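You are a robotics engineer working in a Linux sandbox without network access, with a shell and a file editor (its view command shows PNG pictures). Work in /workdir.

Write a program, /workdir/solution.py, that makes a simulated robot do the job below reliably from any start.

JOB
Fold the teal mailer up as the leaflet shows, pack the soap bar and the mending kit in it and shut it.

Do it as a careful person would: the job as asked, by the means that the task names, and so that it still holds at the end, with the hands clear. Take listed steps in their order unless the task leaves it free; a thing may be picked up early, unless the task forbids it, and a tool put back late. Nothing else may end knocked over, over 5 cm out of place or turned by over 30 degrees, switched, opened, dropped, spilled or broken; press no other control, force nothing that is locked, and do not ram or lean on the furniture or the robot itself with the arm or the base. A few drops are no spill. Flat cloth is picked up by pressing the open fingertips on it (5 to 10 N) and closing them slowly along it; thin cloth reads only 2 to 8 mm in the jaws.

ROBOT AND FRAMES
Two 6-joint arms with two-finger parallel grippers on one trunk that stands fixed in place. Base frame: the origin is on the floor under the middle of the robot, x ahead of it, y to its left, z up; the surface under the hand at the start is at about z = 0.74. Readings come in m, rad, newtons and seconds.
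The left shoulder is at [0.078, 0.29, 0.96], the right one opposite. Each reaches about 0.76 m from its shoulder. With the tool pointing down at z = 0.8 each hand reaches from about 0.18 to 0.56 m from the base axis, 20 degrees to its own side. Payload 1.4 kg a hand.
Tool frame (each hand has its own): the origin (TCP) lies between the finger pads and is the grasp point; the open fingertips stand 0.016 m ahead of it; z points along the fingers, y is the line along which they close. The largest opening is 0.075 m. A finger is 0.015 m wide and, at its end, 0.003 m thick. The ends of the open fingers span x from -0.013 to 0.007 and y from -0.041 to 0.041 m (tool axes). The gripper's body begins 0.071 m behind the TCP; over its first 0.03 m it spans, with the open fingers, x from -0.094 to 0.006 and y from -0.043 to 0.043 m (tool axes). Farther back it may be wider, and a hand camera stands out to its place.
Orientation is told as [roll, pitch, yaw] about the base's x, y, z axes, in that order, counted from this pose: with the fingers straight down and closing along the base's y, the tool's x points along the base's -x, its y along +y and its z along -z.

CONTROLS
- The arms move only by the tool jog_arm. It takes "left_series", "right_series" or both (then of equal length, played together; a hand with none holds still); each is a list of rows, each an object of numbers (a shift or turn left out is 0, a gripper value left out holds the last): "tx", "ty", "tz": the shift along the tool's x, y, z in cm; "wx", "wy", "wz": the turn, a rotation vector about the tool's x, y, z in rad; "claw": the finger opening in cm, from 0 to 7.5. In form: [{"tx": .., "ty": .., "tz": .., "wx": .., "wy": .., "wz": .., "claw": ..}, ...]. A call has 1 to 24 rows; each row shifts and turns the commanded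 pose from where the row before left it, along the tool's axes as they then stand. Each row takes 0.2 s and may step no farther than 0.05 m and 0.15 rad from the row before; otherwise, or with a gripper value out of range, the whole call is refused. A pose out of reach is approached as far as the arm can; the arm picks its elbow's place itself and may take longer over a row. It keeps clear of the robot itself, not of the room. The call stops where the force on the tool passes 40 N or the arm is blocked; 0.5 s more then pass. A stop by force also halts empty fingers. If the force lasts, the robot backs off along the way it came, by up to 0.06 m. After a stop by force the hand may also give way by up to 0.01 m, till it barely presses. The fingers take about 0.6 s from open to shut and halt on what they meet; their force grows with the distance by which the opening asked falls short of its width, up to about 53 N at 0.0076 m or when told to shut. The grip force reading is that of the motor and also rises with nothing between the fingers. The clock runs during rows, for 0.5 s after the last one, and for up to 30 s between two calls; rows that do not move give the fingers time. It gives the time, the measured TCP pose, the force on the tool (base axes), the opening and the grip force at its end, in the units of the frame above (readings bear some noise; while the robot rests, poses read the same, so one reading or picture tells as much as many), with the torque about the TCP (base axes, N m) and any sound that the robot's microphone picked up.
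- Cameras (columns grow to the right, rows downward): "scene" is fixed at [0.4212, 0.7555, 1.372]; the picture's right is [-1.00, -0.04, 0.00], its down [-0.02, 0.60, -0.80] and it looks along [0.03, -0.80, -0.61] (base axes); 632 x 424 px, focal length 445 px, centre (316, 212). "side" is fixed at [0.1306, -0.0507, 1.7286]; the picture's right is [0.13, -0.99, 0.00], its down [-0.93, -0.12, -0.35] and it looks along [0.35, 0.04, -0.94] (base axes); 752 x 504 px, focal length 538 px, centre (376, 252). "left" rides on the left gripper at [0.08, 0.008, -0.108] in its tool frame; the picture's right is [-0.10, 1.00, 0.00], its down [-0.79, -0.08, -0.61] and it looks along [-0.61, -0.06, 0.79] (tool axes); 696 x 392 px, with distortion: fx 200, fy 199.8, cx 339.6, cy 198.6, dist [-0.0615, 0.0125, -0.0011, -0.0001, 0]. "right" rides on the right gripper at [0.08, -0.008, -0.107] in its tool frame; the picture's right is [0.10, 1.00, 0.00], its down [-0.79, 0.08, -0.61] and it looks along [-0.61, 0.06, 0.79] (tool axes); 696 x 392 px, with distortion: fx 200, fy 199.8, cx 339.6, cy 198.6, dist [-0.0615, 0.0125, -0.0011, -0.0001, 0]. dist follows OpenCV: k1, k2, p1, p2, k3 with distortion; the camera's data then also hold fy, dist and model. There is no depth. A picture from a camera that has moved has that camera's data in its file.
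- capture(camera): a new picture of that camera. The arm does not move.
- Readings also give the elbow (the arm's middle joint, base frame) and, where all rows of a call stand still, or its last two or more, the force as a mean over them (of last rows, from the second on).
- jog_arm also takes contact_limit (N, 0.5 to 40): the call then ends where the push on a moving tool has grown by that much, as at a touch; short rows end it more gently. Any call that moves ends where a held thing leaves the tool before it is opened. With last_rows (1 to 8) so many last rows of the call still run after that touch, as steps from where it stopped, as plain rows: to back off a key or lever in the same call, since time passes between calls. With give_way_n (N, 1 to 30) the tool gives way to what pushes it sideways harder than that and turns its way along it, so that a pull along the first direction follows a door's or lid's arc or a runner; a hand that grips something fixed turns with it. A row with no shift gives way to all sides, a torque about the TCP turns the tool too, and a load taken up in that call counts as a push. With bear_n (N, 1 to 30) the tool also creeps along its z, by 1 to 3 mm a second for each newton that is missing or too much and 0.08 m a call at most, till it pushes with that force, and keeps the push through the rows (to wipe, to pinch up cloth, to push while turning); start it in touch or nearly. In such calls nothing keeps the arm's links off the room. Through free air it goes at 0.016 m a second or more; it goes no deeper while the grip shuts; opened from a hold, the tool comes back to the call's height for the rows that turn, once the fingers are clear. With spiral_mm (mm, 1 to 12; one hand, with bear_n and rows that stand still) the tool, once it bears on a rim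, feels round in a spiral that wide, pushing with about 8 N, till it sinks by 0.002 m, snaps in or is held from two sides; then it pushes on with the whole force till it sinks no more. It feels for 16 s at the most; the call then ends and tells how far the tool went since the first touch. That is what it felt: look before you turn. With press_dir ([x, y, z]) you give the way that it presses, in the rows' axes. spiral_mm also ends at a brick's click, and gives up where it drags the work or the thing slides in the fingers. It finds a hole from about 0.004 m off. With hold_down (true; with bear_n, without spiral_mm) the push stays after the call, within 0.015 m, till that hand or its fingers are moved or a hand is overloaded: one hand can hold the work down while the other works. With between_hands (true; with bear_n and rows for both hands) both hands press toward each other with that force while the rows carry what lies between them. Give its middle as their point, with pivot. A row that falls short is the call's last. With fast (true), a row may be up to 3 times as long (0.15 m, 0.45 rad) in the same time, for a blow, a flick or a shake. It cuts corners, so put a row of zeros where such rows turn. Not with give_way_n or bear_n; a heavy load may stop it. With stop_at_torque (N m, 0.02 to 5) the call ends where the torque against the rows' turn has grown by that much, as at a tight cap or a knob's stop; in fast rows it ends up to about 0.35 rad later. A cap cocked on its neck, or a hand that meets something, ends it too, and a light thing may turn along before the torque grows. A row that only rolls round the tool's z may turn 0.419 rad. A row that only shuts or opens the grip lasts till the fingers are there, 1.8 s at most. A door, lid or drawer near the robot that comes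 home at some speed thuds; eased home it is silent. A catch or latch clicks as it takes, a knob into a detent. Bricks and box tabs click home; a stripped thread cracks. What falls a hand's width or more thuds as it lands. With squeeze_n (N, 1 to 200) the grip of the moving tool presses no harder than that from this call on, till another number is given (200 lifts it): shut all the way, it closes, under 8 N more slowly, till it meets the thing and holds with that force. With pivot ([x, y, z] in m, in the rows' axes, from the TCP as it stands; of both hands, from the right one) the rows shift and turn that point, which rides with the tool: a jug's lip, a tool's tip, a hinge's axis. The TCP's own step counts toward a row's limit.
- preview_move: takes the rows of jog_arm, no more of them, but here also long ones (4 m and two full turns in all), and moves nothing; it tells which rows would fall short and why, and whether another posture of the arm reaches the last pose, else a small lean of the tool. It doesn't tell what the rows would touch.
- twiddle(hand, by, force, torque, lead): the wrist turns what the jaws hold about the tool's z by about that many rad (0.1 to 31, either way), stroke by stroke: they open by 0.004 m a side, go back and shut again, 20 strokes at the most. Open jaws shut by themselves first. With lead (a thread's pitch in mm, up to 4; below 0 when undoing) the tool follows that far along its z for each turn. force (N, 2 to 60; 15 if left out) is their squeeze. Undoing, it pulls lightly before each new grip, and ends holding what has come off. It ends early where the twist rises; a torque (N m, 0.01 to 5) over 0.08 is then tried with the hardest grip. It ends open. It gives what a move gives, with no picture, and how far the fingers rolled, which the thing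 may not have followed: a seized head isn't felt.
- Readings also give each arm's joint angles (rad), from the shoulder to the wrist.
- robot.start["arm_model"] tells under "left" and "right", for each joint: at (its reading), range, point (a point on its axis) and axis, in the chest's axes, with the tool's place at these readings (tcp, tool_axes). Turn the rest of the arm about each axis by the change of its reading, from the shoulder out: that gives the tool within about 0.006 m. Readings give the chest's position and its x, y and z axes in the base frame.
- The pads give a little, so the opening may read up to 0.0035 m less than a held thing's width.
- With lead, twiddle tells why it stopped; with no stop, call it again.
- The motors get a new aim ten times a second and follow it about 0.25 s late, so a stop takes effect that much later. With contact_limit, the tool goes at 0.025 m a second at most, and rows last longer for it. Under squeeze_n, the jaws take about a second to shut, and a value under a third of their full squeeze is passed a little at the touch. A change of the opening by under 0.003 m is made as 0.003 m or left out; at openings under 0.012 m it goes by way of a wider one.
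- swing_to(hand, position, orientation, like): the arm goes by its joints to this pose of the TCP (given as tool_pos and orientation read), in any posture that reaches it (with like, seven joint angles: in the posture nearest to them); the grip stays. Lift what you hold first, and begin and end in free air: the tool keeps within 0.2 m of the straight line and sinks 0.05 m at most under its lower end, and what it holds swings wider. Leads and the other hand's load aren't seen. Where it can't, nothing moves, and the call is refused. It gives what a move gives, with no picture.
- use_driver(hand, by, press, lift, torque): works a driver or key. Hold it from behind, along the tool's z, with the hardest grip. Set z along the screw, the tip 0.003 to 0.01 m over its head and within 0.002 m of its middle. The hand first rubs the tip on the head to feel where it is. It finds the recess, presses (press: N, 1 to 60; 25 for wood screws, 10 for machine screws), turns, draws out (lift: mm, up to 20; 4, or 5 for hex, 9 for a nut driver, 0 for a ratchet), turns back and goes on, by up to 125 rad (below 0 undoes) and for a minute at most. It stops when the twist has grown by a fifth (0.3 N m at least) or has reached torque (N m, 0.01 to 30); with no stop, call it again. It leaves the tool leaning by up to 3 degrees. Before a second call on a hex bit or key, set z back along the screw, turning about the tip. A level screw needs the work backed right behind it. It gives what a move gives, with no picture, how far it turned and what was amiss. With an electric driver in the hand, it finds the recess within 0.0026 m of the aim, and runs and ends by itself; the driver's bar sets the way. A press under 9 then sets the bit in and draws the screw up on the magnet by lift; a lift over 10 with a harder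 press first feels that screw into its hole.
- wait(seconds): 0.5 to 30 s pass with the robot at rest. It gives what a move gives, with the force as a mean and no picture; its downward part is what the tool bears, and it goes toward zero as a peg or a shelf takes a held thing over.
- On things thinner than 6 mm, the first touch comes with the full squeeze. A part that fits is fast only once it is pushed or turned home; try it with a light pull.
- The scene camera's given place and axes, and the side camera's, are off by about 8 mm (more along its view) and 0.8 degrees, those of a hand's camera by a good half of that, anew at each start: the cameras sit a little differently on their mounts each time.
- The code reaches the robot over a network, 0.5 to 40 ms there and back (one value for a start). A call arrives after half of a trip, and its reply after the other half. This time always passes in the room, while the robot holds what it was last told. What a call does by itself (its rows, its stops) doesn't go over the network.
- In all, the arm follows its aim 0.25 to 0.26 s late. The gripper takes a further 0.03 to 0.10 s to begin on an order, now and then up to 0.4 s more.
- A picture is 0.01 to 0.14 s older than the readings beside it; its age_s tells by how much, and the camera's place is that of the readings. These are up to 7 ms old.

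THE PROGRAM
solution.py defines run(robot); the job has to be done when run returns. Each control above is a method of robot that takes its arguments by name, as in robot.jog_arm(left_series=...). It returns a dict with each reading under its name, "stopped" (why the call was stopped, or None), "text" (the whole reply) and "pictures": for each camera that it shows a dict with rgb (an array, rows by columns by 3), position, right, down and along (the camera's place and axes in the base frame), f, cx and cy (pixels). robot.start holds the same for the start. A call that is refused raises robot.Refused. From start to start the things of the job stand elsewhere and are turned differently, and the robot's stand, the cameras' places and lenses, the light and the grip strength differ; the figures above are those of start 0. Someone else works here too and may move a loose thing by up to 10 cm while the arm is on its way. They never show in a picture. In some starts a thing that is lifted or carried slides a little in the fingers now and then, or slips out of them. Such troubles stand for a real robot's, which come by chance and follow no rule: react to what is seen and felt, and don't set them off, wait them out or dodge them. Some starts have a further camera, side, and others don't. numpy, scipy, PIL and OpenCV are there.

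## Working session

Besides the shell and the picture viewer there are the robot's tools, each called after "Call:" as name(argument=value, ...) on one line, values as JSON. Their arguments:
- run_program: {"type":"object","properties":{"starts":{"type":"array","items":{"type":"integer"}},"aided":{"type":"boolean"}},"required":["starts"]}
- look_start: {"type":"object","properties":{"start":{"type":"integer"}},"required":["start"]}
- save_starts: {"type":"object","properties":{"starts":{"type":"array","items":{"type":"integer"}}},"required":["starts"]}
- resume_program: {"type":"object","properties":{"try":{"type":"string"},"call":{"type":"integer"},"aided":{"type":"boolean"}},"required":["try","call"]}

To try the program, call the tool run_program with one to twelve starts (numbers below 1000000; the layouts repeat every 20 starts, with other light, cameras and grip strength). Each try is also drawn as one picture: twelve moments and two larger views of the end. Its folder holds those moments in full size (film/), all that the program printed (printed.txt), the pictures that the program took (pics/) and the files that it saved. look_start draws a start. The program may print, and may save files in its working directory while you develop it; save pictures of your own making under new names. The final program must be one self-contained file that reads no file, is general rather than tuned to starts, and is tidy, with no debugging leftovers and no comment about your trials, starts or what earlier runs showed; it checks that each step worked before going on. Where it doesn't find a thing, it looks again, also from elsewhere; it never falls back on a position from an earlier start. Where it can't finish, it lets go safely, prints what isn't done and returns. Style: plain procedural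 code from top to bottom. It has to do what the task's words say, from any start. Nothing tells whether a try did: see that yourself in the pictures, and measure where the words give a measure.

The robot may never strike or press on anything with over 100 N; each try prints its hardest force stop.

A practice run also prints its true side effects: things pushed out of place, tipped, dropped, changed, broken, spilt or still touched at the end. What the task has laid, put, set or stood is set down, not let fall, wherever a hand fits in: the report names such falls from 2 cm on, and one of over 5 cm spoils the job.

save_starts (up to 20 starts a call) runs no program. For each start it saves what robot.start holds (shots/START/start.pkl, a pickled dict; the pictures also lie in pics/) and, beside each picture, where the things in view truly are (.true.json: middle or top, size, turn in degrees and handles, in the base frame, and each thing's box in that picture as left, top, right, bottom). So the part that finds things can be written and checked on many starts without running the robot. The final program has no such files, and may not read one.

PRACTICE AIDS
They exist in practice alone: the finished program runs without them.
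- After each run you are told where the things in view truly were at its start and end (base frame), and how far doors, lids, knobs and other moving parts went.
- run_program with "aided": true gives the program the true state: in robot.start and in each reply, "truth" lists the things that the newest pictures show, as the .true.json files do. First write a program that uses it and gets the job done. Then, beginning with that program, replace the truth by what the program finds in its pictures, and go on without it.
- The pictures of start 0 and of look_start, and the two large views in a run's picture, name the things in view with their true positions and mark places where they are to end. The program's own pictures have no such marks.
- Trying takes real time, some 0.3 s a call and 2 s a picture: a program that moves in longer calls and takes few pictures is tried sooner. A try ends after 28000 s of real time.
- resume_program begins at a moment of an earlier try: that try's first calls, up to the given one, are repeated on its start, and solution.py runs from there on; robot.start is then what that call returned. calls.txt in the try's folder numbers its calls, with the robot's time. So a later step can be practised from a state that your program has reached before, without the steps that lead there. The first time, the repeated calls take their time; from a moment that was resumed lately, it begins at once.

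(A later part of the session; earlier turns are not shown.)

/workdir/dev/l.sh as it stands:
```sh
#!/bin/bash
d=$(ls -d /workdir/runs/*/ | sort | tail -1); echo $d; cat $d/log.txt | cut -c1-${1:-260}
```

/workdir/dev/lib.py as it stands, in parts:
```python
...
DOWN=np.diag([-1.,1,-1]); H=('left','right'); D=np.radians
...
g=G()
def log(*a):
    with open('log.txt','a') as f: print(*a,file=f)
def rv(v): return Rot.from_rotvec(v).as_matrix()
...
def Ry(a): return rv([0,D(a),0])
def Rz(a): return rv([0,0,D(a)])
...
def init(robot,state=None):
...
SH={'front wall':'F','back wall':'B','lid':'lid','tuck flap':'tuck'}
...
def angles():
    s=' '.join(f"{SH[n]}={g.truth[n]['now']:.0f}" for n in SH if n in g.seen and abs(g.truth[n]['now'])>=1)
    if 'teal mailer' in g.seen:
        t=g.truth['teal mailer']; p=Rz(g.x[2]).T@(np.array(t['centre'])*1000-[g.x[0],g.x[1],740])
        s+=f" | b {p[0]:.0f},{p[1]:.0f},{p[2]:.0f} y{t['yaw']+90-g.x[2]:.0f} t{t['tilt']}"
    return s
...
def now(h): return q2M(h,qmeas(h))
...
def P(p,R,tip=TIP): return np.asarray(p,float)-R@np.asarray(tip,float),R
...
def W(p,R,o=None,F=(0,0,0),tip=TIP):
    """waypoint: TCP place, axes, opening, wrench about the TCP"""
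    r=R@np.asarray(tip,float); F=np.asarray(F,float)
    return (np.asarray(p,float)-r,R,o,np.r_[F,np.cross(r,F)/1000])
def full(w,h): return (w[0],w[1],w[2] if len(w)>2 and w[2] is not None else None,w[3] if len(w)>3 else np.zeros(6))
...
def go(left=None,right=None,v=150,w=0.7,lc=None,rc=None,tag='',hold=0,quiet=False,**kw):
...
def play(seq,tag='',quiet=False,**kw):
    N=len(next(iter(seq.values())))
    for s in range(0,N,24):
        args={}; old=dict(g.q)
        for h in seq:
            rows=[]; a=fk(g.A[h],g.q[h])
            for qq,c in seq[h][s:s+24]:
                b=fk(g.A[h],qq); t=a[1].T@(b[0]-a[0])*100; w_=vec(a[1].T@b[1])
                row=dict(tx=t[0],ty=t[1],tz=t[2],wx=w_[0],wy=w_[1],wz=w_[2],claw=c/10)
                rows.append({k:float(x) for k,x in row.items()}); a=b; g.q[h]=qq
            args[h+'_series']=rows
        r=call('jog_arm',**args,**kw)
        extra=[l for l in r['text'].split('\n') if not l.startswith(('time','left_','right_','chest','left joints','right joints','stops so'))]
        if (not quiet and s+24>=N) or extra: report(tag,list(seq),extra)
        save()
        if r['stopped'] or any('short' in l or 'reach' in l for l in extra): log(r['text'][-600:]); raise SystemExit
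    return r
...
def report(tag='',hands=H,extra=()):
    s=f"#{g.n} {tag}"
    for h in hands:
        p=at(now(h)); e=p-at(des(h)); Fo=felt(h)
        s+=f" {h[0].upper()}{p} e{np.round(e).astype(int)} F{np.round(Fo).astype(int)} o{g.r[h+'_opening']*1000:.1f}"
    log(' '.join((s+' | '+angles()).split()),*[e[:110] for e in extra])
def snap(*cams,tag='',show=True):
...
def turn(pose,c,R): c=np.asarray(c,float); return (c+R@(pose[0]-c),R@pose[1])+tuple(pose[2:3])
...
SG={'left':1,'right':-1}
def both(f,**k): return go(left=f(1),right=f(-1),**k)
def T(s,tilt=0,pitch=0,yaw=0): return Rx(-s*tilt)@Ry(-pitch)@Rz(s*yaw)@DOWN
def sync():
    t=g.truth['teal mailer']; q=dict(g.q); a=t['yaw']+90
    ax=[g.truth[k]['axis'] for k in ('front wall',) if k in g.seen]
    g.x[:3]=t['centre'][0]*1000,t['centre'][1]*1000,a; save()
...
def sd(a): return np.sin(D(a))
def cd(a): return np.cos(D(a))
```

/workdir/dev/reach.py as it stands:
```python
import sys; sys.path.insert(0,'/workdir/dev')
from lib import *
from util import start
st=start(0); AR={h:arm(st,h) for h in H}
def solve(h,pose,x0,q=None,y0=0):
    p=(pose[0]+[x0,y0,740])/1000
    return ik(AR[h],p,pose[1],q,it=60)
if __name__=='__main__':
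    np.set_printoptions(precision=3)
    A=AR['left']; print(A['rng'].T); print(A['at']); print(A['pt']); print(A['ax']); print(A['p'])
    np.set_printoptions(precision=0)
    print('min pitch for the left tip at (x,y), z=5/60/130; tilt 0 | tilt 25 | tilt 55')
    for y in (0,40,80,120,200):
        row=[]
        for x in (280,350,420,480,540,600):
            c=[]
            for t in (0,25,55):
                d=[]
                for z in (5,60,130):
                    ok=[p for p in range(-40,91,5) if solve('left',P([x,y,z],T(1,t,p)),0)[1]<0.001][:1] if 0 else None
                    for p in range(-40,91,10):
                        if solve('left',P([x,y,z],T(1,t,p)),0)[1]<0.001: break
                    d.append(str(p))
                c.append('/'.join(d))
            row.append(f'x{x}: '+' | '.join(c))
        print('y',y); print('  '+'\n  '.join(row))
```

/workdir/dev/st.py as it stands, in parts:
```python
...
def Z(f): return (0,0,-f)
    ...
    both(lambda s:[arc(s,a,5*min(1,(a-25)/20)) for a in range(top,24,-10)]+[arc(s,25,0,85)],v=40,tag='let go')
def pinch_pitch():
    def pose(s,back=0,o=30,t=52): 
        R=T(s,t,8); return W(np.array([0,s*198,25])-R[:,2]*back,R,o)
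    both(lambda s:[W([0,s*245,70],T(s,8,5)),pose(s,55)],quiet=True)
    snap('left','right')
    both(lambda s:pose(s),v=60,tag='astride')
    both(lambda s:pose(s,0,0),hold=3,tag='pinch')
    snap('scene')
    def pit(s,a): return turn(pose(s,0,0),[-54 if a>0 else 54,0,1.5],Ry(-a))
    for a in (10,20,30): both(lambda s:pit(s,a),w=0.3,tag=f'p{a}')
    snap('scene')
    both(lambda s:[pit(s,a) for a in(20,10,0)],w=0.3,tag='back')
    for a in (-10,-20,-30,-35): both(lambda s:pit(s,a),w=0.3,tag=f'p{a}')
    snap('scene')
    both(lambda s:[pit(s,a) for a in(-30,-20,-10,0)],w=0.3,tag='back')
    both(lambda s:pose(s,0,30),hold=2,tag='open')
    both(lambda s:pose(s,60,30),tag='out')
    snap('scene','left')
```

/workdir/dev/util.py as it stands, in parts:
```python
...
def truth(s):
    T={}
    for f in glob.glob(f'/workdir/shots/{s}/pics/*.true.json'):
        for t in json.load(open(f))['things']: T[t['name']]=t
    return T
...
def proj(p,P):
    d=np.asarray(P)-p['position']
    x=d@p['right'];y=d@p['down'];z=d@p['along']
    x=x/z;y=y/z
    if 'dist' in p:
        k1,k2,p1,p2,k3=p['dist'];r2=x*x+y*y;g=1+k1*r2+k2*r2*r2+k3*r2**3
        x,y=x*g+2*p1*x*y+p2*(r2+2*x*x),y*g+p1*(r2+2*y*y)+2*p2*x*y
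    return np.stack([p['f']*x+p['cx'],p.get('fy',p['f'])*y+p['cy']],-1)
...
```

Call:
resume_program(try="008_start0", call=12, aided=true)

```text
start 0: the program ran to its end; ended at 63 s after 38 calls; force stops 0; side effects: none; picture: runs/024_start0/film.png
truly, at the start (base frame, m): teal mailer middle [0.369, -0.019, 0.741], turned -100.0 degrees; soap bar middle [0.449, 0.33, 0.749], turned 41.0 degrees; teal mailer inside top [0.373, -0.02, 0.743], turned -100.0 degrees; mending kit middle [0.491, -0.334, 0.749], turned -180.0 degrees; teal mailer right outer wall middle [0.347, -0.137, 0.741], turned to -0.0 degrees (shut 90.0, open 0.0); teal mailer right front ear middle [0.266, -0.111, 0.741], turned to -0.0 degrees (shut 90.0, open 0.0); teal mailer right wall top middle [0.341, -0.171, 0.741], turned to 0.0 degrees (shut 90.0, open 0.0); teal mailer right inner wall middle [0.335, -0.205, 0.741], turned to 0.0 degrees (shut 90.0, open 0.0); teal mailer left front ear middle [0.306, 0.103, 0.741], turned to -0.0 degrees (shut 90.0, open 0.0); teal mailer right back ear middle [0.432, -0.141, 0.741], turned to 0.0 degrees (shut 90.0, open 0.0); teal mailer front wall middle [0.285, -0.004, 0.741], turned to 0.0 degrees (shut 90.0, open 0.0); teal mailer left wall top middle [0.397, 0.133, 0.741], turned to 0.0 degrees (shut 90.0, open 0.0); teal mailer left outer wall middle [0.391, 0.099, 0.741], turned to -0.0 degrees (shut 90.0, open 0.0); teal mailer left inner wall middle [0.403, 0.167, 0.741], turned to 0.0 degrees (shut 90.0, open 0.0); teal mailer back wall middle [0.453, -0.035, 0.741], turned to -0.0 degrees (shut 90.0, open 0.0); teal mailer right lid wing middle [0.518, -0.148, 0.741], turned to 0.0 degrees (shut 90.0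, open 0.0)
truly, at the end (base frame, m): teal mailer middle [0.379, -0.003, 0.751], turned -95.0 degrees; soap bar middle [0.449, 0.33, 0.749], turned 41.0 degrees; teal mailer inside top [0.383, -0.004, 0.752], turned -95.0 degrees; mending kit middle [0.491, -0.334, 0.749], turned -180.0 degrees; teal mailer right inner wall middle [0.366, -0.189, 0.766], turned to 3.1 degrees (shut 90.0, open 0.0); teal mailer left inner wall middle [0.398, 0.181, 0.767], turned to 3.2 degrees (shut 90.0, open 0.0); teal mailer right wall top middle [0.366, -0.157, 0.753], turned to 19.5 degrees (shut 90.0, open 0.0); teal mailer left wall top middle [0.393, 0.151, 0.753], turned to 21.6 degrees (shut 90.0, open 0.0); teal mailer left outer wall middle [0.39, 0.116, 0.751], turned to 0.5 degrees (shut 90.0, open 0.0); teal mailer right outer wall middle [0.369, -0.123, 0.751], turned to 0.8 degrees (shut 90.0, open 0.0); teal mailer left front ear middle [0.307, 0.112, 0.769], turned to 0.3 degrees (shut 90.0, open 0.0); teal mailer right front ear middle [0.288, -0.105, 0.769], turned to 0.2 degrees (shut 90.0, open 0.0); teal mailer right back ear middle [0.453, -0.119, 0.742], turned to 0.1 degrees (shut 90.0, open 0.0); teal mailer left back ear middle [0.471, 0.098, 0.742], turned to 0.0 degrees (shut 90.0, open 0.0); teal mailer right lid wing middle [0.539, -0.117, 0.742], turned to 0.1 degrees (shut 90.0, open 0.0); teal mailer left lid wing middle [0.556, 0.082, 0.742], turned to 0.0 degrees (shut 90.0, open 0.0)
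truly, parts that move: teal mailer right outer wall turns from 90 (shut) to 0 (open) degrees: -0 at the start, -7.1 to 7.5 on the way, 0.8 at the end; teal mailer right front ear turns from 90 (shut) to 0 (open) degrees: -0 at the start, -0 to 0.2 on the way, 0.2 at the end; teal mailer right wall top turns from 90 (shut) to 0 (open) degrees: 0 at the start, 0 to 44.2 on the way, 19.5 at the end; teal mailer right inner wall turns from 90 (shut) to 0 (open) degrees: 0 at the start, 0 to 15.4 on the way, 3.1 at the end; teal mailer left front ear turns from 90 (shut) to 0 (open) degrees: -0 at the start, -0 to 0.3 on the way, 0.3 at the end; teal mailer right back ear turns from 90 (shut) to 0 (open) degrees: 0 at the start, 0 to 0.1 on the way, 0.1 at the end; teal mailer front wall turns from 90 (shut) to 0 (open) degrees: 0 at the start, 0 to 0.1 on the way, 0.1 at the end; teal mailer left wall top turns from 90 (shut) to 0 (open) degrees: 0 at the start, 0 to 47.9 on the way, 21.6 at the end
```

```bash
cd /workdir; dev/l.sh 210
```

```text
/workdir/runs/024_start0/
#14 press L[-2.4 76.3 4.3] e[-3 1 1] F[ 0 0 -4] o0.0 R[ -3.3 -77.9 2.3] e[-3 -3 -1] F[ 0 0 -3] o0.0 | | b -0,-0,1 y1 t0
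#15 drag L[-9.3 96.3 4. ] e[2 3 1] F[-2 1 -6] o0.0 R[ 10.9 -58.1 3.3] e[-5 -4 0] F[ 2 4 -7] o0.0 | | b 2,15,1 y6 t0
[374.  -5.  -4.]
#20 look left n=204 m=0.06 err [-1.9 -1.1  1.  -0.2 -0.   0.3]
#21 look right n=191 m=0.10 err [ 1.8 -0.8  0.2  0.1 -0.   0.4]
#22 down L[ 1.3 192. 5.8] e[-4 0 0] F[ 0 0 -3] o74.7 R[ 1.7 -193.4 4.8] e[-3 -1 -1] F[ 0 1 -2] o74.3 | | b 0,-0,1 y0 t0
#23 in L[ 2.4 181.8 6.2] e[-3 1 1] F[ 1 -6 -4] o75.0 R[ 2.2 -175.2 6. ] e[-3 6 0] F[1 4 0] o74.7 | | b 1,4,1 y-1 t0
#24 lift L[ 4.4 176.4 31.9] e[-1 1 -2] F[ 0 -5 0] o75.0 R[ 4.6 -174.1 31.8] e[ 0 1 -2] F[0 4 0] o74.7 | Lo=5 Lt=7 Li=7 Ro=5 Rt=7 Ri=6 | b 3,1,1 y-1 t0
#25 arc45 L[ 4.3 168.2 48.4] e[-1 6 -5] F[ 0 -5 -2] o75.0 R[ 3.5 -167.5 48.4] e[-2 -6 -5] F[ 0 5 -1] o74.7 | Lo=5 Lt=15 Li=14 Ro=8 Rt=13 Ri=12 | b 2,0,1 y-1 t0
#26 arc60 L[ 4.4 155.9 58. ] e[-1 8 -6] F[ 0 -4 -2] o75.0 R[ 3. -158. 58.] e[ -2 -10 -6] F[0 4 0] o74.7 | Lt=36 Li=15 Ro=6 Rt=25 Ri=15 | b 2,0,1 y-1 t0
#27 arc75 L[ 4.1 144.7 64.9] e[-1 13 -6] F[ 0 -4 -2] o75.0 R[ 2.5 -145.5 61.4] e[ -2 -14 -9] F[ 0 4 -1] o74.5 | Lt=48 Li=15 Rt=44 Ri=15 | b 2,0,1 y-1 t0
#28 snap scene  Lt=48 Li=15 Rt=44 Ri=15 | b 2,0,1 y-1 t0
#29 let go L[ 2.6 191.6 41. ] e[-2 0 -1] F[0 0 2] o75.0 R[ 2.2 -192.1 40.8] e[-3 -1 -1] F[0 0 2] o74.3 | Lt=21 Li=3 Rt=19 Ri=3 | b 2,-1,2 y0 t0
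#32 snap left right  Lt=21 Li=3 Rt=19 Ri=3 | b 2,-1,2 y0 t0
#33 astride L[ -2.4 197.7 22.4] e[-2 0 -3] F[-1 0 0] o30.4 R[ -3.5 -197.9 23.3] e[-4 0 -2] F[0 0 0] o30.4 | Lt=21 Li=3 Rt=19 Ri=3 | b 2,-1,2 y0 t0
#34 pinch L[ -2.2 193.2 28.1] e[-2 -5 3] F[-1 1 -1] o2.1 R[ -3.8 -194.6 27.7] e[-4 3 3] F[ 0 0 -2] o2.1 | Lt=25 Li=10 Rt=25 Ri=10 | b 2,1,2 y-1 t0
#35 snap scene  Lt=25 Li=10 Rt=25 Ri=10 | b 2,1,2 y-1 t0
#36 p10 L[ -7. 194.4 37.2] e[-2 -4 3] F[ 0 1 -1] o2.1 R[ -9.7 -195.4 37.3] e[-5 3 3] F[ 1 0 -1] o2.1 | Lo=-1 Lt=29 Li=9 Rt=28 Ri=9 | b 0,1,12 y-1 t9
#37 p20 L[-12.8 194.4 46.1] e[-2 -4 4] F[ 1 0 -1] o2.1 R[ -17.2 -194.9 45.1] e[-6 3 3] F[ 1 0 -1] o2.1 | Lo=-6 Lt=32 Li=9 Ro=-6 Rt=32 Ri=10 | b -3,1,28 y-1 t20
#38 p30 L[-20.5 194.7 54.3] e[-2 -3 5] F[ 1 0 -1] o2.1 R[ -24.5 -194.4 52.8] e[-6 4 4] F[ 1 0 -1] o2.1 | Lo=-8 Lt=34 Li=10 Ro=-7 Rt=32 Ri=10 | b -8,1,40 y-1 t30
#39 snap scene  Lo=-8 Lt=34 Li=10 Ro=-7 Rt=32 Ri=10 | b -8,1,40 y-1 t30
#40 back L[ -0.4 193.8 29.4] e[ 0 -4 4] F[ 0 1 -1] o2.1 R[ -2. -194.1 29.2] e[-2 4 4] F[ 0 -1 -1] o2.1 | Lt=28 Li=7 Rt=28 Ri=8 | b 4,1,2 y-1 t0
#41 p-10 L[ 6.3 193.6 39.1] e[ 1 -4 5] F[-1 1 -1] o2.1 R[ 5.7 -193.8 39.4] e[1 4 5] F[ 0 -1 -1] o2.1 | Lt=29 Li=7 Rt=28 Ri=8 | b 7,1,12 y0 t10
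#42 p-20 L[ 14.5 194. 48.4] e[ 3 -4 6] F[-1 0 -2] o2.1 R[ 13. -193.6 48.8] e[2 4 7] F[-1 -1 -2] o2.1 | Lo=-2 Lt=30 Li=8 Ro=-3 Rt=29 Ri=9 | b 11,2,24 y-1 t20
#43 p-30 L[ 23.1 193.7 55.4] e[ 4 -4 7] F[-1 1 -1] o2.1 R[ 22.2 -193.4 56. ] e[3 5 7] F[-1 -1 -2] o2.1 | Lo=-3 Lt=30 Li=8 Ro=-4 Rt=30 Ri=9 | b 15,1,33 y0 t30
#44 p-35 L[ 27.7 194.2 58.4] e[ 4 -4 7] F[-2 0 -1] o2.1 R[ 26.2 -193.2 58.8] e[3 5 7] F[-2 -1 -1] o2.1 | Lo=-3 Lt=30 Li=8 Ro=-4 Rt=30 Ri=9 | b 18,1,37 y0 t35
#45 snap scene  Lo=-3 Lt=30 Li=8 Ro=-4 Rt=30 Ri=9 | b 18,1,37 y0 t35
#46 back L[ 0.8 195.1 29.5] e[ 1 -3 5] F[-1 1 -1] o2.1 R[ -0.4 -195.3 29.5] e[0 3 5] F[ 0 0 -1] o2.1 | Lt=29 Li=7 Rt=28 Ri=8 | b 5,1,2 y-1 t0
#47 open L[ 0.3 195.6 29.1] e[ 0 -2 4] F[ 0 0 -1] o30.1 R[ -1.3 -195. 29.4] e[-1 3 4] F[ 0 0 -1] o30.1 | Lt=22 Li=3 Rt=20 Ri=3 | b 4,2,4 y-1 t3
#48 out L[ -6.8 244.1 62.2] e[ 1 -1 1] F[0 0 0] o30.1 R[ -6.3 -244.4 62.7] e[2 0 1] F[ 0 -1 1] o30.1 | Lt=22 Li=3 Rt=20 Ri=3 | b 5,2,11 y-1 t10
#50 snap scene left  Lt=22 Li=3 Rt=20 Ri=3 | b 5,2,11 y-1 t10
```

View /workdir/v/m0.png

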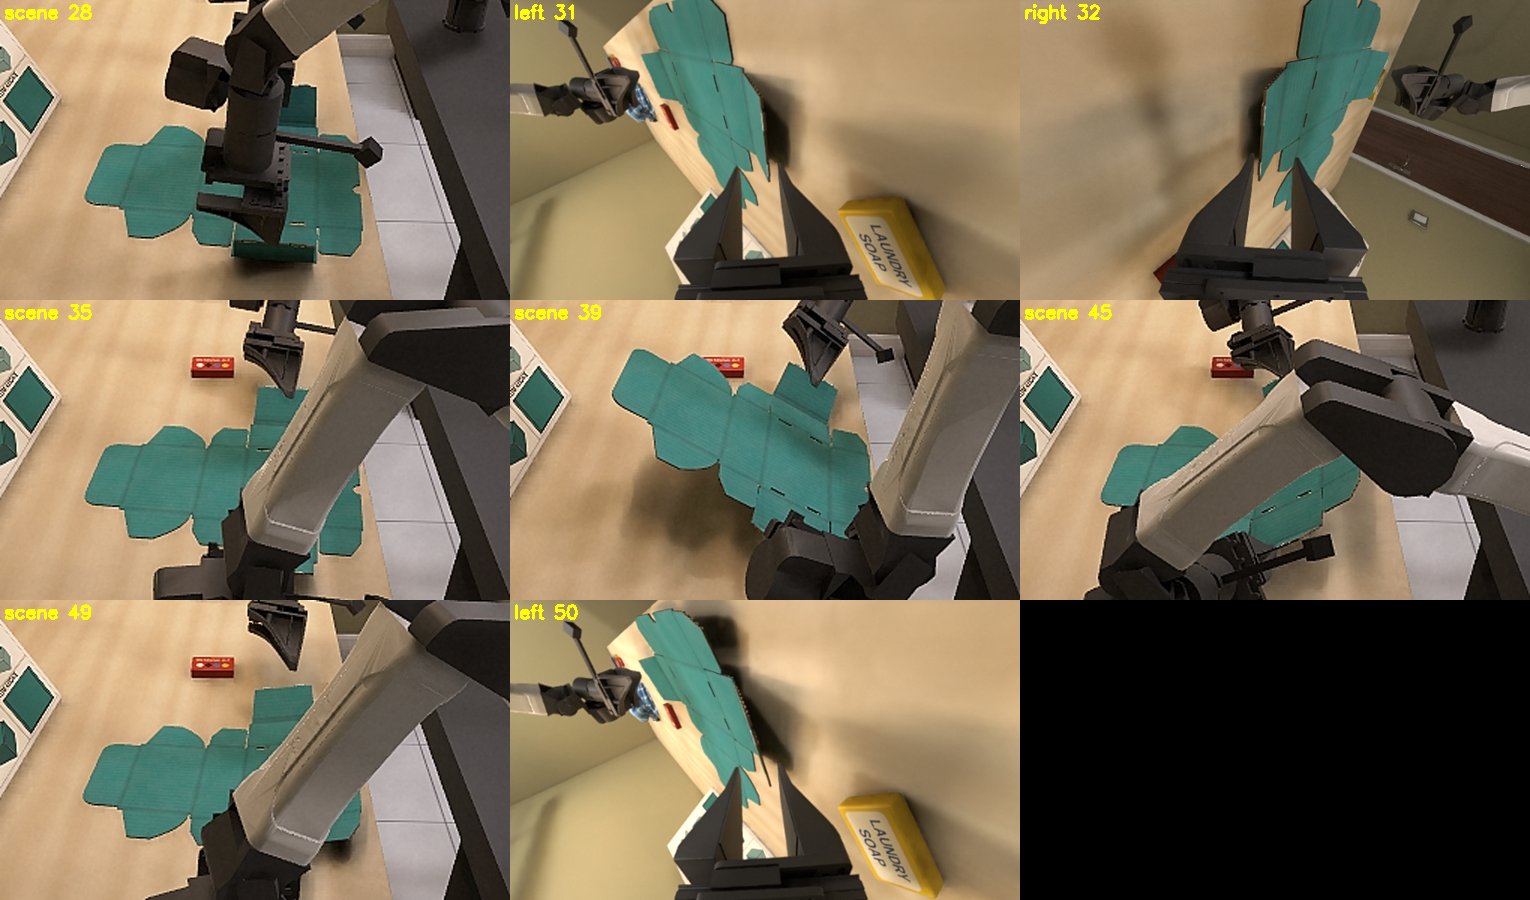

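```bash
cd /workdir; cat > dev/r3.py <<'E'
from reach import *
# left tip under the lid at angle al, radius r, v=68; least pitch (negative = wrist behind) per tilt
for x0,y0 in ((320,0),(375,0),(420,0),(375,60),(375,-60)):
  print('x0',x0,y0)
  for al,r in ((10,110),(30,105),(50,90),(70,70),(90,55),(135,45)):
    out=[]
    for tilt in (45,55,65,75,85):
        ok=[]
        for p in range(-40,50,5):
            pose=P([54+r*cd(al),68,r*sd(al)],T(1,tilt,p))
            q,e=solve('left',pose,x0,y0=y0)
            if e<0.001: ok.append((p,np.degrees(q[4]),np.degrees(q[2])))
        out.append(f"t{tilt}: p{ok[0][0]}..{ok[-1][0]} j5={ok[0][1]:.0f} j3={ok[0][2]:.0f}" if ok else f't{tilt}: --')
    print(al,' | '.join(out))
E
cd dev; python3 r3.py; python3 - <<'E'
import pickle
st=pickle.load(open('/workdir/runs/024_start0/state_50.pkl','rb'))
for k in ('left front ear','left back ear','left outer wall','left lid wing','teal mailer'): print(st['truth'][k])
print(st['seen'])
E
```

```text
x0 320 0
10 t45: p-15..45 j5=44 j3=17 | t55: p-15..45 j5=34 j3=14 | t65: p-10..45 j5=25 j3=49 | t75: p-10..40 j5=15 j3=41 | t85: p-5..25 j5=5 j3=68
30 t45: p-15..45 j5=44 j3=44 | t55: p-15..45 j5=34 j3=45 | t65: p-15..45 j5=25 j3=41 | t75: p-10..40 j5=15 j3=57 | t85: p-10..25 j5=6 j3=34
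50 t45: p-20..45 j5=43 j3=50 | t55: p-20..45 j5=34 j3=51 | t65: p-20..45 j5=26 j3=47 | t75: p-15..35 j5=16 j3=58 | t85: p-10..20 j5=5 j3=64
70 t45: p-25..45 j5=43 j3=58 | t55: p-25..45 j5=35 j3=58 | t65: p-25..40 j5=27 j3=53 | t75: p-20..30 j5=17 j3=60 | t85: p-10..10 j5=5 j3=82
90 t45: p-30..45 j5=43 j3=59 | t55: p-30..45 j5=35 j3=58 | t65: p-25..35 j5=26 j3=67 | t75: p-20..25 j5=17 j3=72 | t85: p-15..10 j5=7 j3=70
135 t45: p-35..45 j5=43 j3=64 | t55: p-35..40 j5=36 j3=62 | t65: p-30..30 j5=28 j3=69 | t75: p-25..15 j5=19 j3=72 | t85: p-15..5 j5=7 j3=82
x0 375 0
10 t45: p0..45 j5=46 j3=45 | t55: p0..45 j5=36 j3=49 | t65: p0..45 j5=26 j3=51 | t75: p0..45 j5=16 j3=54 | t85: p0..40 j5=7 j3=63
30 t45: p-5..45 j5=45 j3=37 | t55: p-5..45 j5=35 j3=42 | t65: p-5..45 j5=25 j3=44 | t75: p-5..45 j5=15 j3=44 | t85: p-5..35 j5=5 j3=47
50 t45: p-10..45 j5=44 j3=44 | t55: p-10..45 j5=34 j3=47 | t65: p-10..45 j5=25 j3=47 | t75: p-10..45 j5=15 j3=42 | t85: p-5..30 j5=5 j3=71
70 t45: p-20..45 j5=43 j3=30 | t55: p-20..45 j5=35 j3=31 | t65: p-15..45 j5=25 j3=51 | t75: p-15..40 j5=16 j3=41 | t85: p-10..25 j5=6 j3=49
90 t45: p-20..45 j5=43 j3=53 | t55: p-20..45 j5=34 j3=53 | t65: p-20..45 j5=26 j3=49 | t75: p-15..35 j5=16 j3=59 | t85: p-10..15 j5=5 j3=65
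135 t45: p-30..45 j5=43 j3=43 | t55: p-25..45 j5=35 j3=57 | t65: p-25..35 j5=27 j3=52 | t75: p-20..25 j5=17 j3=57 | t85: p-10..10 j5=5 j3=80
x0 420 0
10 t45: p10..45 j5=49 j3=47 | t55: p5..45 j5=37 j3=29 | t65: p5..45 j5=28 j3=36 | t75: p5..45 j5=18 j3=43 | t85: p0..45 j5=7 j3=25
30 t45: p5..45 j5=47 j3=41 | t55: p5..45 j5=37 j3=48 | t65: p0..45 j5=26 j3=22 | t75: p0..45 j5=16 j3=34 | t85: p0..45 j5=7 j3=52
50 t45: p0..45 j5=46 j3=47 | t55: p-5..45 j5=35 j3=26 | t65: p-5..45 j5=25 j3=31 | t75: p-5..45 j5=15 j3=32 | t85: p-5..45 j5=5 j3=37
70 t45: p-10..45 j5=44 j3=33 | t55: p-10..45 j5=34 j3=37 | t65: p-10..45 j5=25 j3=37 | t75: p-10..45 j5=15 j3=27 | t85: p-5..35 j5=5 j3=64
90 t45: p-15..45 j5=44 j3=34 | t55: p-15..45 j5=34 j3=36 | t65: p-15..45 j5=25 j3=30 | t75: p-10..40 j5=15 j3=51 | t85: p-5..25 j5=5 j3=76
135 t45: p-20..45 j5=43 j3=43 | t55: p-20..45 j5=34 j3=42 | t65: p-20..45 j5=26 j3=34 | t75: p-15..35 j5=16 j3=47 | t85: p-10..20 j5=6 j3=53
x0 375 60
10 t45: p0..45 j5=45 j3=45 | t55: p0..45 j5=35 j3=44 | t65: p0..45 j5=25 j3=41 | t75: p0..45 j5=15 j3=32 | t85: p5..40 j5=6 j3=68
30 t45: p-5..45 j5=45 j3=37 | t55: p-5..45 j5=35 j3=36 | t65: p-5..45 j5=25 j3=28 | t75: p0..45 j5=15 j3=52 | t85: p0..35 j5=5 j3=37
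50 t45: p-10..45 j5=45 j3=45 | t55: p-10..45 j5=35 j3=43 | t65: p-10..45 j5=26 j3=36 | t75: p-5..45 j5=16 j3=49 | t85: p0..30 j5=5 j3=62
70 t45: p-15..45 j5=45 j3=53 | t55: p-15..45 j5=36 j3=51 | t65: p-15..45 j5=28 j3=44 | t75: p-10..40 j5=18 j3=51 | t85: p0..25 j5=5 j3=77
90 t45: p-20..45 j5=45 j3=55 | t55: p-20..45 j5=37 j3=52 | t65: p-15..45 j5=27 j3=60 | t75: p-10..35 j5=18 j3=64 | t85: p0..20 j5=5 j3=85
135 t45: p-25..45 j5=46 j3=61 | t55: p-25..45 j5=38 j3=57 | t65: p-20..40 j5=29 j3=63 | t75: p-15..30 j5=20 j3=65 | t85: p-5..15 j5=8 j3=72
x0 375 -60
10 t45: p0..45 j5=48 j3=37 | t55: p0..45 j5=38 j3=47 | t65: p-5..45 j5=26 j3=24 | t75: p-5..45 j5=17 j3=37 | t85: p-5..45 j5=9 j3=50
30 t45: p-5..45 j5=46 j3=26 | t55: p-5..45 j5=36 j3=40 | t65: p-5..45 j5=26 j3=48 | t75: p-5..45 j5=17 j3=55 | t85: p-10..40 j5=6 j3=42
50 t45: p-10..45 j5=44 j3=37 | t55: p-10..45 j5=35 j3=46 | t65: p-10..45 j5=25 j3=51 | t75: p-10..45 j5=15 j3=56 | t85: p-10..35 j5=6 j3=68
70 t45: p-15..45 j5=43 j3=46 | t55: p-20..45 j5=33 j3=23 | t65: p-20..45 j5=24 j3=25 | t75: p-15..40 j5=14 j3=55 | t85: p-15..25 j5=5 j3=53
90 t45: p-20..45 j5=42 j3=46 | t55: p-20..45 j5=33 j3=50 | t65: p-20..45 j5=24 j3=51 | t75: p-20..35 j5=15 j3=46 | t85: p-15..15 j5=5 j3=70
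135 t45: p-30..45 j5=41 j3=29 | t55: p-30..45 j5=33 j3=30 | t65: p-25..40 j5=24 j3=52 | t75: p-25..25 j5=15 j3=42 | t85: p-20..10 j5=6 j3=48
{'name': 'teal mailer left front ear', 'centre': [0.307, 0.112, 0.769], 'handles': [[0.312, 0.13, 0.768]], 'moves': 'turns', 'axis': [0.96, -0.08, -0.28], 'pivot': [0.303, 0.089, 0.769], 'now': 0.3, 'shut_open': [90.0, 0.0]}
{'name': 'teal mailer left back ear', 'centre': [0.471, 0.098, 0.742], 'handles': [[0.469, 0.116, 0.742]], 'moves': 'turns', 'axis': [1.0, -0.09, 0.0], 'pivot': [0.472, 0.074, 0.742], 'now': 0.0, 'shut_open': [90.0, 0.0]}
{'name': 'teal mailer left outer wall', 'centre': [0.39, 0.116, 0.751], 'moves': 'turns', 'axis': [0.98, -0.08, -0.17], 'pivot': [0.387, 0.085, 0.751], 'now': 0.5, 'shut_open': [90.0, 0.0]}
{'name': 'teal mailer left lid wing', 'centre': [0.556, 0.082, 0.742], 'handles': [[0.568, 0.104, 0.742]], 'moves': 'turns', 'axis': [1.0, -0.09, 0.0], 'pivot': [0.552, 0.059, 0.742], 'now': 0.0, 'shut_open': [90.0, 0.0]}
{'name': 'teal mailer', 'centre': [0.379, -0.003, 0.751], 'size': [0.176, 0.108, 0.003], 'yaw': -95.0, 'tilt': 10, 'foot_top_z': [0.74, 0.762]}
{'right front ear', 'left lid wing', 'right lid wing', 'left outer wall', 'left back ear', 'teal mailer', 'soap bar', 'left front ear', 'inside', 'right inner wall', 'left inner wall', 'mending kit', 'left wall top', 'right outer wall', 'right back ear', 'right wall top'}
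```

```bash
cd /workdir; cat > dev/geo.py <<'E'
from lib import *
from scipy.spatial import ConvexHull
import itertools
def box(x,y,z): return np.array(list(itertools.product(x,y,z)),float)
def gripper(o,s):
    a=o/2; parts={}
    for k in (1,-1):
        parts[f'f{k}']=np.vstack([box((-9,6),(k*a,k*(a+3)),(16,)),box((-22,6),(k*a,k*(a+8)),(-12,))])
        parts[f'g{k}']=np.vstack([box((-22,6),(k*a,k*(a+8)),(-12,)),box((-78,6),(k*a,k*(a+19)),(-66,-71))])
    parts['body']=box((-94,6),(-43,43),(-71,-101))
    parts['wrist']=np.array([[-44+33*cd(t),33*sd(t),z] for t in range(0,360,45) for z in(-101,-220)])
    parts['cam']=box((70,105),(8*s-21,8*s+21),(-100,-135))
    parts['stick']=np.vstack([box((0,),(-12,12),(-122,-132)),box((80,),(8*s-8,8*s+8),(-122,-132))])
    return parts
def hexa(pts): return np.array(pts,float)
def panels(a):
    """name -> (outline in flat coordinates, R, t)"""
    def hinge(par,p,ax,deg):
        R0,t0=par; R=rv(D(deg)*np.array(ax,float)); p=np.array(p,float)
        return R0@R,R0@(p-R@p)+t0
    I=(np.eye(3),np.zeros(3)); A=lambda k:a.get(k,0); out={}
    def add(k,poly,fr): out[k]=(np.array([(u,v,1.5) for u,v in poly]),*fr); return fr
    rect=lambda u0,u1,v0,v1:[(u0,v0),(u1,v0),(u1,v1),(u0,v1)]
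    add('base',rect(-54,54,-88,88),I)
    f=add('F',rect(-116.5,-54,-85,85),hinge(I,(-54,0,1.5),(0,1,0),A('F')))
    b=add('B',rect(54,117,-85,85),hinge(I,(54,0,1.5),(0,-1,0),A('B')))
    l=add('lid',rect(117,222,-77,77),hinge(b,(117,0,1.5),(0,-1,0),A('lid')))
    add('tuck',[(222,-72.5),(259,-72.5),(273,-67),(279,-53),(279,53),(273,67),(259,72.5),(222,72.5)],hinge(l,(222,0,1.5),(0,-1,0),A('tuck')))
    for s,S in((1,'L'),(-1,'R')):
        m=lambda p:[(u,s*v) for u,v in p]; ax=(s,0,0)
        ear=[(58,85),(114,85),(113.5,110),(99,135),(61,135),(58,132)]
        add(S+'be',m(ear),hinge(b,(0,s*85,1.5),ax,A(S+'be')))
        add(S+'fe',m([(-u,v) for u,v in ear]),hinge(f,(0,s*85,1.5),ax,A(S+'fe')))
        add(S+'w',m([(120,77),(124.5,95),(132,105),(143,115),(164,131),(197,131),(215.5,77)]),hinge(l,(0,s*77,1.5),ax,A(S+'w')))
        o=add(S+'o',m(rect(-55.5,55.5,88,151.4)),hinge(I,(0,s*88,1.5),ax,A(S+'o')))
        t=add(S+'t',m(rect(-52,52,151.4,158)),hinge(o,(0,s*151.4,1.5),ax,A(S+'t')))
        add(S+'i',m([(-51.5,158),(51.5,158),(48.5,220),(-48.5,220)]),hinge(t,(0,s*158,1.5),ax,A(S+'i')))
    return out
def cloud(a,step=4):
    out={}
    for k,(poly,R,t) in panels(a).items():
        lo,hi=poly.min(0),poly.max(0); U,V=np.meshgrid(np.linspace(lo[0],hi[0],int((hi[0]-lo[0])/step)+2),np.linspace(lo[1],hi[1],int((hi[1]-lo[1])/step)+2))
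        p=np.c_[U.ravel(),V.ravel()]; eq=ConvexHull(poly[:,:2]).equations; p=p[(p@eq[:,:2].T+eq[:,2]).max(1)<0.01]
        out[k]=np.c_[p,np.full(len(p),1.5)]@R.T+t
    return out
def clear(pose,o,s,a,lim=12):
    res=[]; C=cloud(a)
    for n,v in gripper(o,s).items():
        w=v@pose[1].T+pose[0]; eq=ConvexHull(w).equations
        if w[:,2].min()<lim and n[0]!='f': res.append(f'{n}/table {w[:,2].min():.0f}')
        for k,p in C.items():
            d=(p@eq[:,:3].T+eq[:,3]).max(1).min()-1.5
            if d<lim: res.append(f'{n}/{k} {d:.0f}')
    return ', '.join(res)
def apart(pl,ol,pr,or_):
    best=(1e9,'')
    for n,v in gripper(ol,1).items():
        w=v@pl[1].T+pl[0]
        for m,x in gripper(or_,-1).items():
            y=x@pr[1].T+pr[0]; dd=(w[:,None]-y[None]).reshape(-1,3); d=ConvexHull(dd).equations[:,3].max()
            best=min(best,(round(d),n+'/'+m))
    return best
def lean(s,deg,az,spin=0):
    """wrist leans by deg toward azimuth az (0: to the robot, 90: outward); spin turns it about its own axis"""
    return Rz(-s*az)@Ry(-deg)@Rz(s*(az+spin))@DOWN
if __name__=='__main__':
    from util import *
    ims=[]
    for run,n in (('024_start0',28),('024_start0',45),('024_start0',39)):
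        d=pickle.load(open(f'/workdir/runs/{run}/pic_{n:03d}.pkl','rb')); init(None,(run,n)); p=d['pic']; im=cv2.resize(p['rgb'],None,fx=3,fy=3,interpolation=cv2.INTER_CUBIC)
        for h in H:
            pose=now(h)
            for k,v in gripper(g.r[h+'_opening']*1000,SG[h]).items():
                w=((v@pose[1].T+pose[0])@Rz(g.x[2]).T+[g.x[0],g.x[1],740])/1000; q=(proj(p,w)*3+1).astype(np.int32)
                cv2.polylines(im,[cv2.convexHull(q)],True,(255,0,0),1)
        ims.append(im[200:900,700:1400])
    cv2.imwrite('/workdir/v/t.png',np.hstack(ims[:2])[...,::-1])
E
cd dev; python3 geo.py
```

```text
(no output)
```

View /workdir/v/t.png

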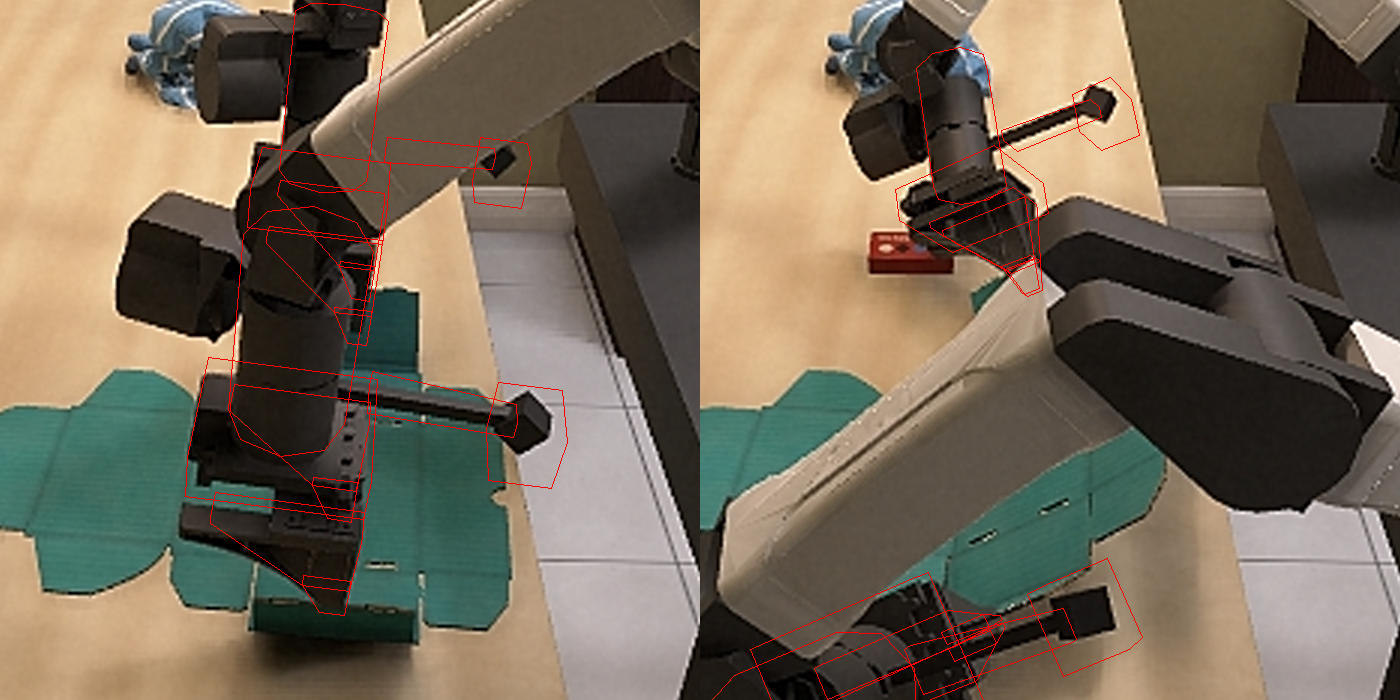

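```bash
cd /workdir/dev; sed -i "s/box((-78,6),(k\*a,k\*(a+19)),(-66,-71))/box((-92,6),(k*a,k*(a+17)),(-60,-71))/; s/box((70,105),(8\*s-21,8\*s+21),(-100,-135))/box((72,102),(8*s-14,8*s+14),(-103,-135))/" geo.py
cat > r4.py <<'E'
from geo import *
from reach import solve
base=dict(Lt=21,Li=3,Rt=21,Ri=3,F=10)
for az,fl,deg,uv in ((45,-90,55,(-25,-40)),(45,-90,50,(-25,-40)),(30,-90,50,(-25,-30)),(30,90,50,(-25,-30)),(15,90,50,(-25,-20)),(60,-90,55,(-25,-50))):
    pose=P([*uv,3],lean(-1,deg,az,fl-az)); q,e=solve('right',pose,375,q=D([-.5*0,30,120,-20,60,0]))
    print(az,fl,deg,uv,'ik',round(e,4),np.degrees(q).round(), '|',clear(pose,0,-1,dict(base,B=135,lid=5)))
print('pusher')
for al,r,v,t,p in ((10,115,150,55,8),(15,115,70,58,5),(30,105,68,65,3),(50,90,68,68,0),(70,70,68,68,0),(90,55,68,65,0),(115,50,68,60,0),(135,50,68,60,0)):
    pose=P(np.array([54+r*cd(al),v,1.5+r*sd(al)])+8*np.array([sd(al),0,-cd(al)]),T(1,t,p)); q,e=solve('left',pose,375)
    print(al,round(e,4),np.degrees(q).round(),clear(pose,0,1,dict(base,B=al),5),apart(pose,0,P([-25,-40,3],lean(-1,55,45,-135)),0))
E
python3 r4.py
```

```text
45 -90 55 (-25, -40) ik 0.0 [ 50.  47. 154. -76.  94. -87.] | f1/base -2, f1/F 5, g1/base 8, g1/F 7, f-1/base -0, f-1/F 9, g-1/base 12, g-1/F 12, body/F 3, body/lid 5, body/Rfe 3, body/Rw 4
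45 -90 50 (-25, -40) ik 0.0 [ 50.  41. 153. -63.  94. -87.] | f1/base -2, f1/F 6, g1/base 9, g1/F 8, f-1/base -0, f-1/F 10, body/F 8, body/lid -1, body/tuck 5, body/Rfe 9, body/Rw -3
30 -90 50 (-25, -30) ik 0.0 [ 58.  40. 145. -52. 111. -71.] | f1/base -2, f1/F 7, g1/base 9, g1/F 8, f-1/base -0, f-1/F 11, body/F 9, body/lid 3, body/tuck 2, body/Rfe 10, cam/Rw 2
30 90 50 (-25, -30) ik 0.0 [ 40.  41. 153. -63.  98.  97.] | f1/base -0, g1/Rw 5, f-1/base -2, f-1/F 9, g-1/base 9, g-1/F 9, body/F 9, body/lid -3, body/tuck 1, body/Rfe 10, body/Rw -16, wrist/Rw 1
15 90 50 (-25, -20) ik 0.0 [ 50.  39. 149. -53. 116. 115.] | f1/base -0, f-1/base -2, f-1/F 10, g-1/base 9, g-1/F 10, body/F 8, body/lid 2, body/tuck 3, body/Rfe 10, body/Rw -5, wrist/lid 11, wrist/Rw 11
60 -90 55 (-25, -50) ik 0.0 [  39.   47.  157.  -77.   73. -103.] | f1/base -2, f1/F 6, f1/Ro 11, g1/base 7, g1/F 7, g1/Ro 11, f-1/base -0, f-1/F 9, g-1/base 11, g-1/F 12, body/lid 9, body/Rfe 4, body/Rw -3, body/Ro 11
pusher
10 0.0 [-0. 68. 65. 33. 36. 11.]  (241, 'f-1/f-1')
15 0.0 [ 8. 70. 63. 26. 35. 22.] f1/lid 0, f1/Lw -5, g1/Lw -4, f-1/lid -4, f-1/Lw -4, g-1/Lw 1 (197, 'f-1/f-1')
30 0.0 [ 7. 66. 70. 22. 27. 23.] f1/lid -0, f1/Lw -4, g1/Lw -9, f-1/lid -4, f-1/Lw -5, g-1/Lw -7 (196, 'f-1/f-1')
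50 0.0 [ 8. 61. 77. 24. 23. 19.] f1/lid 0, f1/Lw -3, g1/Lw -8, f-1/lid -2, f-1/Lw -4, g-1/Lw -9 (181, 'f-1/f-1')
70 0.0 [ 8. 55. 90. 15. 23. 21.] f1/B 2, f1/lid -0, f1/Lw -1, g1/Lw -4, f-1/B 3, f-1/lid -2, f-1/Lw -4, g-1/Lw -8, body/Lw 1 (159, 'f-1/f-1')
90 0.0 [ 9. 52. 98. 12. 26. 21.] f1/B 0, f1/lid 2, f1/Lbe 0, f1/Lw 2, g1/Lbe 2, g1/Lw 2, f-1/B 0, f-1/lid 0, f-1/Lbe 1, f-1/Lw 0, g-1/Lw 0, body/Lw 0 (141, 'f-1/f-1')
115 0.0 [ 11.  47. 104.  11.  32.  20.] f1/B 0, f1/Lbe 2, g1/Lbe 3, f-1/B 1, f-1/Lbe 4 (125, 'f-1/f-1')
135 0.0 [ 11.  46. 109.   6.  32.  21.] f1/B 0, f1/Lbe 3, f-1/B 2 (114, 'f-1/f-1')
```

```bash
cd /workdir; python3 - <<'E'
s=open('dev/lib.py').read()
s=s.replace('''    if 'teal mailer' in g.seen:
        t=g.truth['teal mailer']; p=''','''    for k,ears,sg in (('F','front ear',-1),('B','back ear',1),('B+lid','lid wing',1)):
        e=[(S,g.truth[n+' '+ears]) for n,S in(('left',1),('right',-1)) if n+' '+ears in g.seen]
        if e and not any(SH[n]==k for n in g.seen if n in SH):
            a=Rz(g.x[2]).T@np.array(e[0][1]['axis'])*e[0][0]; a=np.degrees(np.arctan2(sg*a[2],a[0]))
            if abs(a)>=1: s+=f" {k}~{a:.0f}"
    if 'teal mailer' in g.seen:
        t=g.truth['teal mailer']; p=''')
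s=s.replace('''        s+=f" {h[0].upper()}{p} e{np.round(e).astype(int)} F{np.round(Fo).astype(int)} o{g.r[h+'_opening']*1000:.1f}"''','''        c=lambda v:','.join(str(int(round(x))) for x in v)
        s+=f" {h[0].upper()}{c(p)} e{c(e)} F{c(Fo)}"+(f" o{g.r[h+'_opening']*1000:.1f}" if 0.3<g.r[h+'_opening']*1000<74 else '')''')
s=s.replace("if r['stopped'] or any('short' in l or 'reach' in l for l in extra): log(r['text'][-600:]); raise SystemExit","if r['stopped'] or any('short' in l or 'reach' in l for l in extra): log(*extra); raise SystemExit")
open('dev/lib.py','w').write(s)
s=open('dev/st.py').read()
s=s.replace('from lib import *','from geo import *')
a=s.index('def pinch_pitch')
s=s[:a]+'''def ipose(s,back=0,o=30,t=52):
    R=T(s,t,8); return W(np.array([0,s*196,27])-R[:,2]*back,R,o)
def pinch_inner():
    both(lambda s:[W([0,s*245,70],T(s,8,5)),ipose(s,55)],quiet=True)
    both(lambda s:ipose(s),v=60,quiet=True)
    both(lambda s:ipose(s,0,0),hold=3,tag='pinch')
def pitch():
    def pit(s,a):
        p=turn(ipose(s,0,0),[-54 if a>0 else 54,0,1.5],Ry(-a)); return (p[0]-[0,0,(0.55 if a>0 else 0.2)*abs(a)],)+p[1:]
    both(lambda s:[pit(s,a) for a in(10,20,30)],w=0.3,tag='front')
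    both(lambda s:[pit(s,a) for a in(20,10,0)],w=0.3,quiet=True)
    both(lambda s:[pit(s,a) for a in(-10,-20,-30,-35)],w=0.3,tag='back')
    both(lambda s:[pit(s,a) for a in(-30,-20,-10,0)],w=0.3,quiet=True)
    both(lambda s:ipose(s,0,30),hold=2,quiet=True)
    both(lambda s:ipose(s,60,30),tag='out')
def hold_front(z,F=0,uv=(-30,-40)): return W([*uv,z],lean(-1,55,48,-138),0,Z(F))
def back_wall():
    def push(al,r,v,t,p,off=8): return W(np.array([54+r*cd(al),v,1.5+r*sd(al)])+off*np.array([sd(al),0,-cd(al)]),T(1,t,p),0)
    go(left=W([175,200,70],T(1,50,10),0),right=[W([-20,-150,110],T(-1,45,10),0),W([-30,-80,100],lean(-1,50,60,-90),0),hold_front(60)],w=1,quiet=True)
    go(right=[hold_front(3),hold_front(3,8)],left=W([175,160,12],T(1,52,10),0),v=40,w=0.3,tag='hold')
    snap('scene','left','right')
    go(left=[W([175,150,4],T(1,52,10),0),W([172,115,4],T(1,55,8),0)],v=40,w=0.3,tag='under')
    for a in ((17,115,70,58,5),(30,105,68,65,3),(50,90,68,68,0),(70,70,68,68,0),(90,55,68,65,0),(115,50,68,60,0),(135,50,68,60,0,0)):
        go(left=push(*a),v=50,w=0.3,tag=f'b{a[0]}')
        if a[0] in(30,70,135): snap('scene')
    go(left=[push(a,50,68,60,0,0) for a in range(125,64,-10)],v=10,tag='ease')
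    snap('scene','left','right')
'''
open('dev/st.py','w').write(s)
E
cat > solution.py <<'E'
import sys; sys.path.insert(0,'/workdir/dev')
from st import *
def run(robot):
    init(robot,('024_start0',29))
    pinch_inner(); pitch(); snap('scene',show=False); sync(); back_wall()
E
```

```text
(no output)
```

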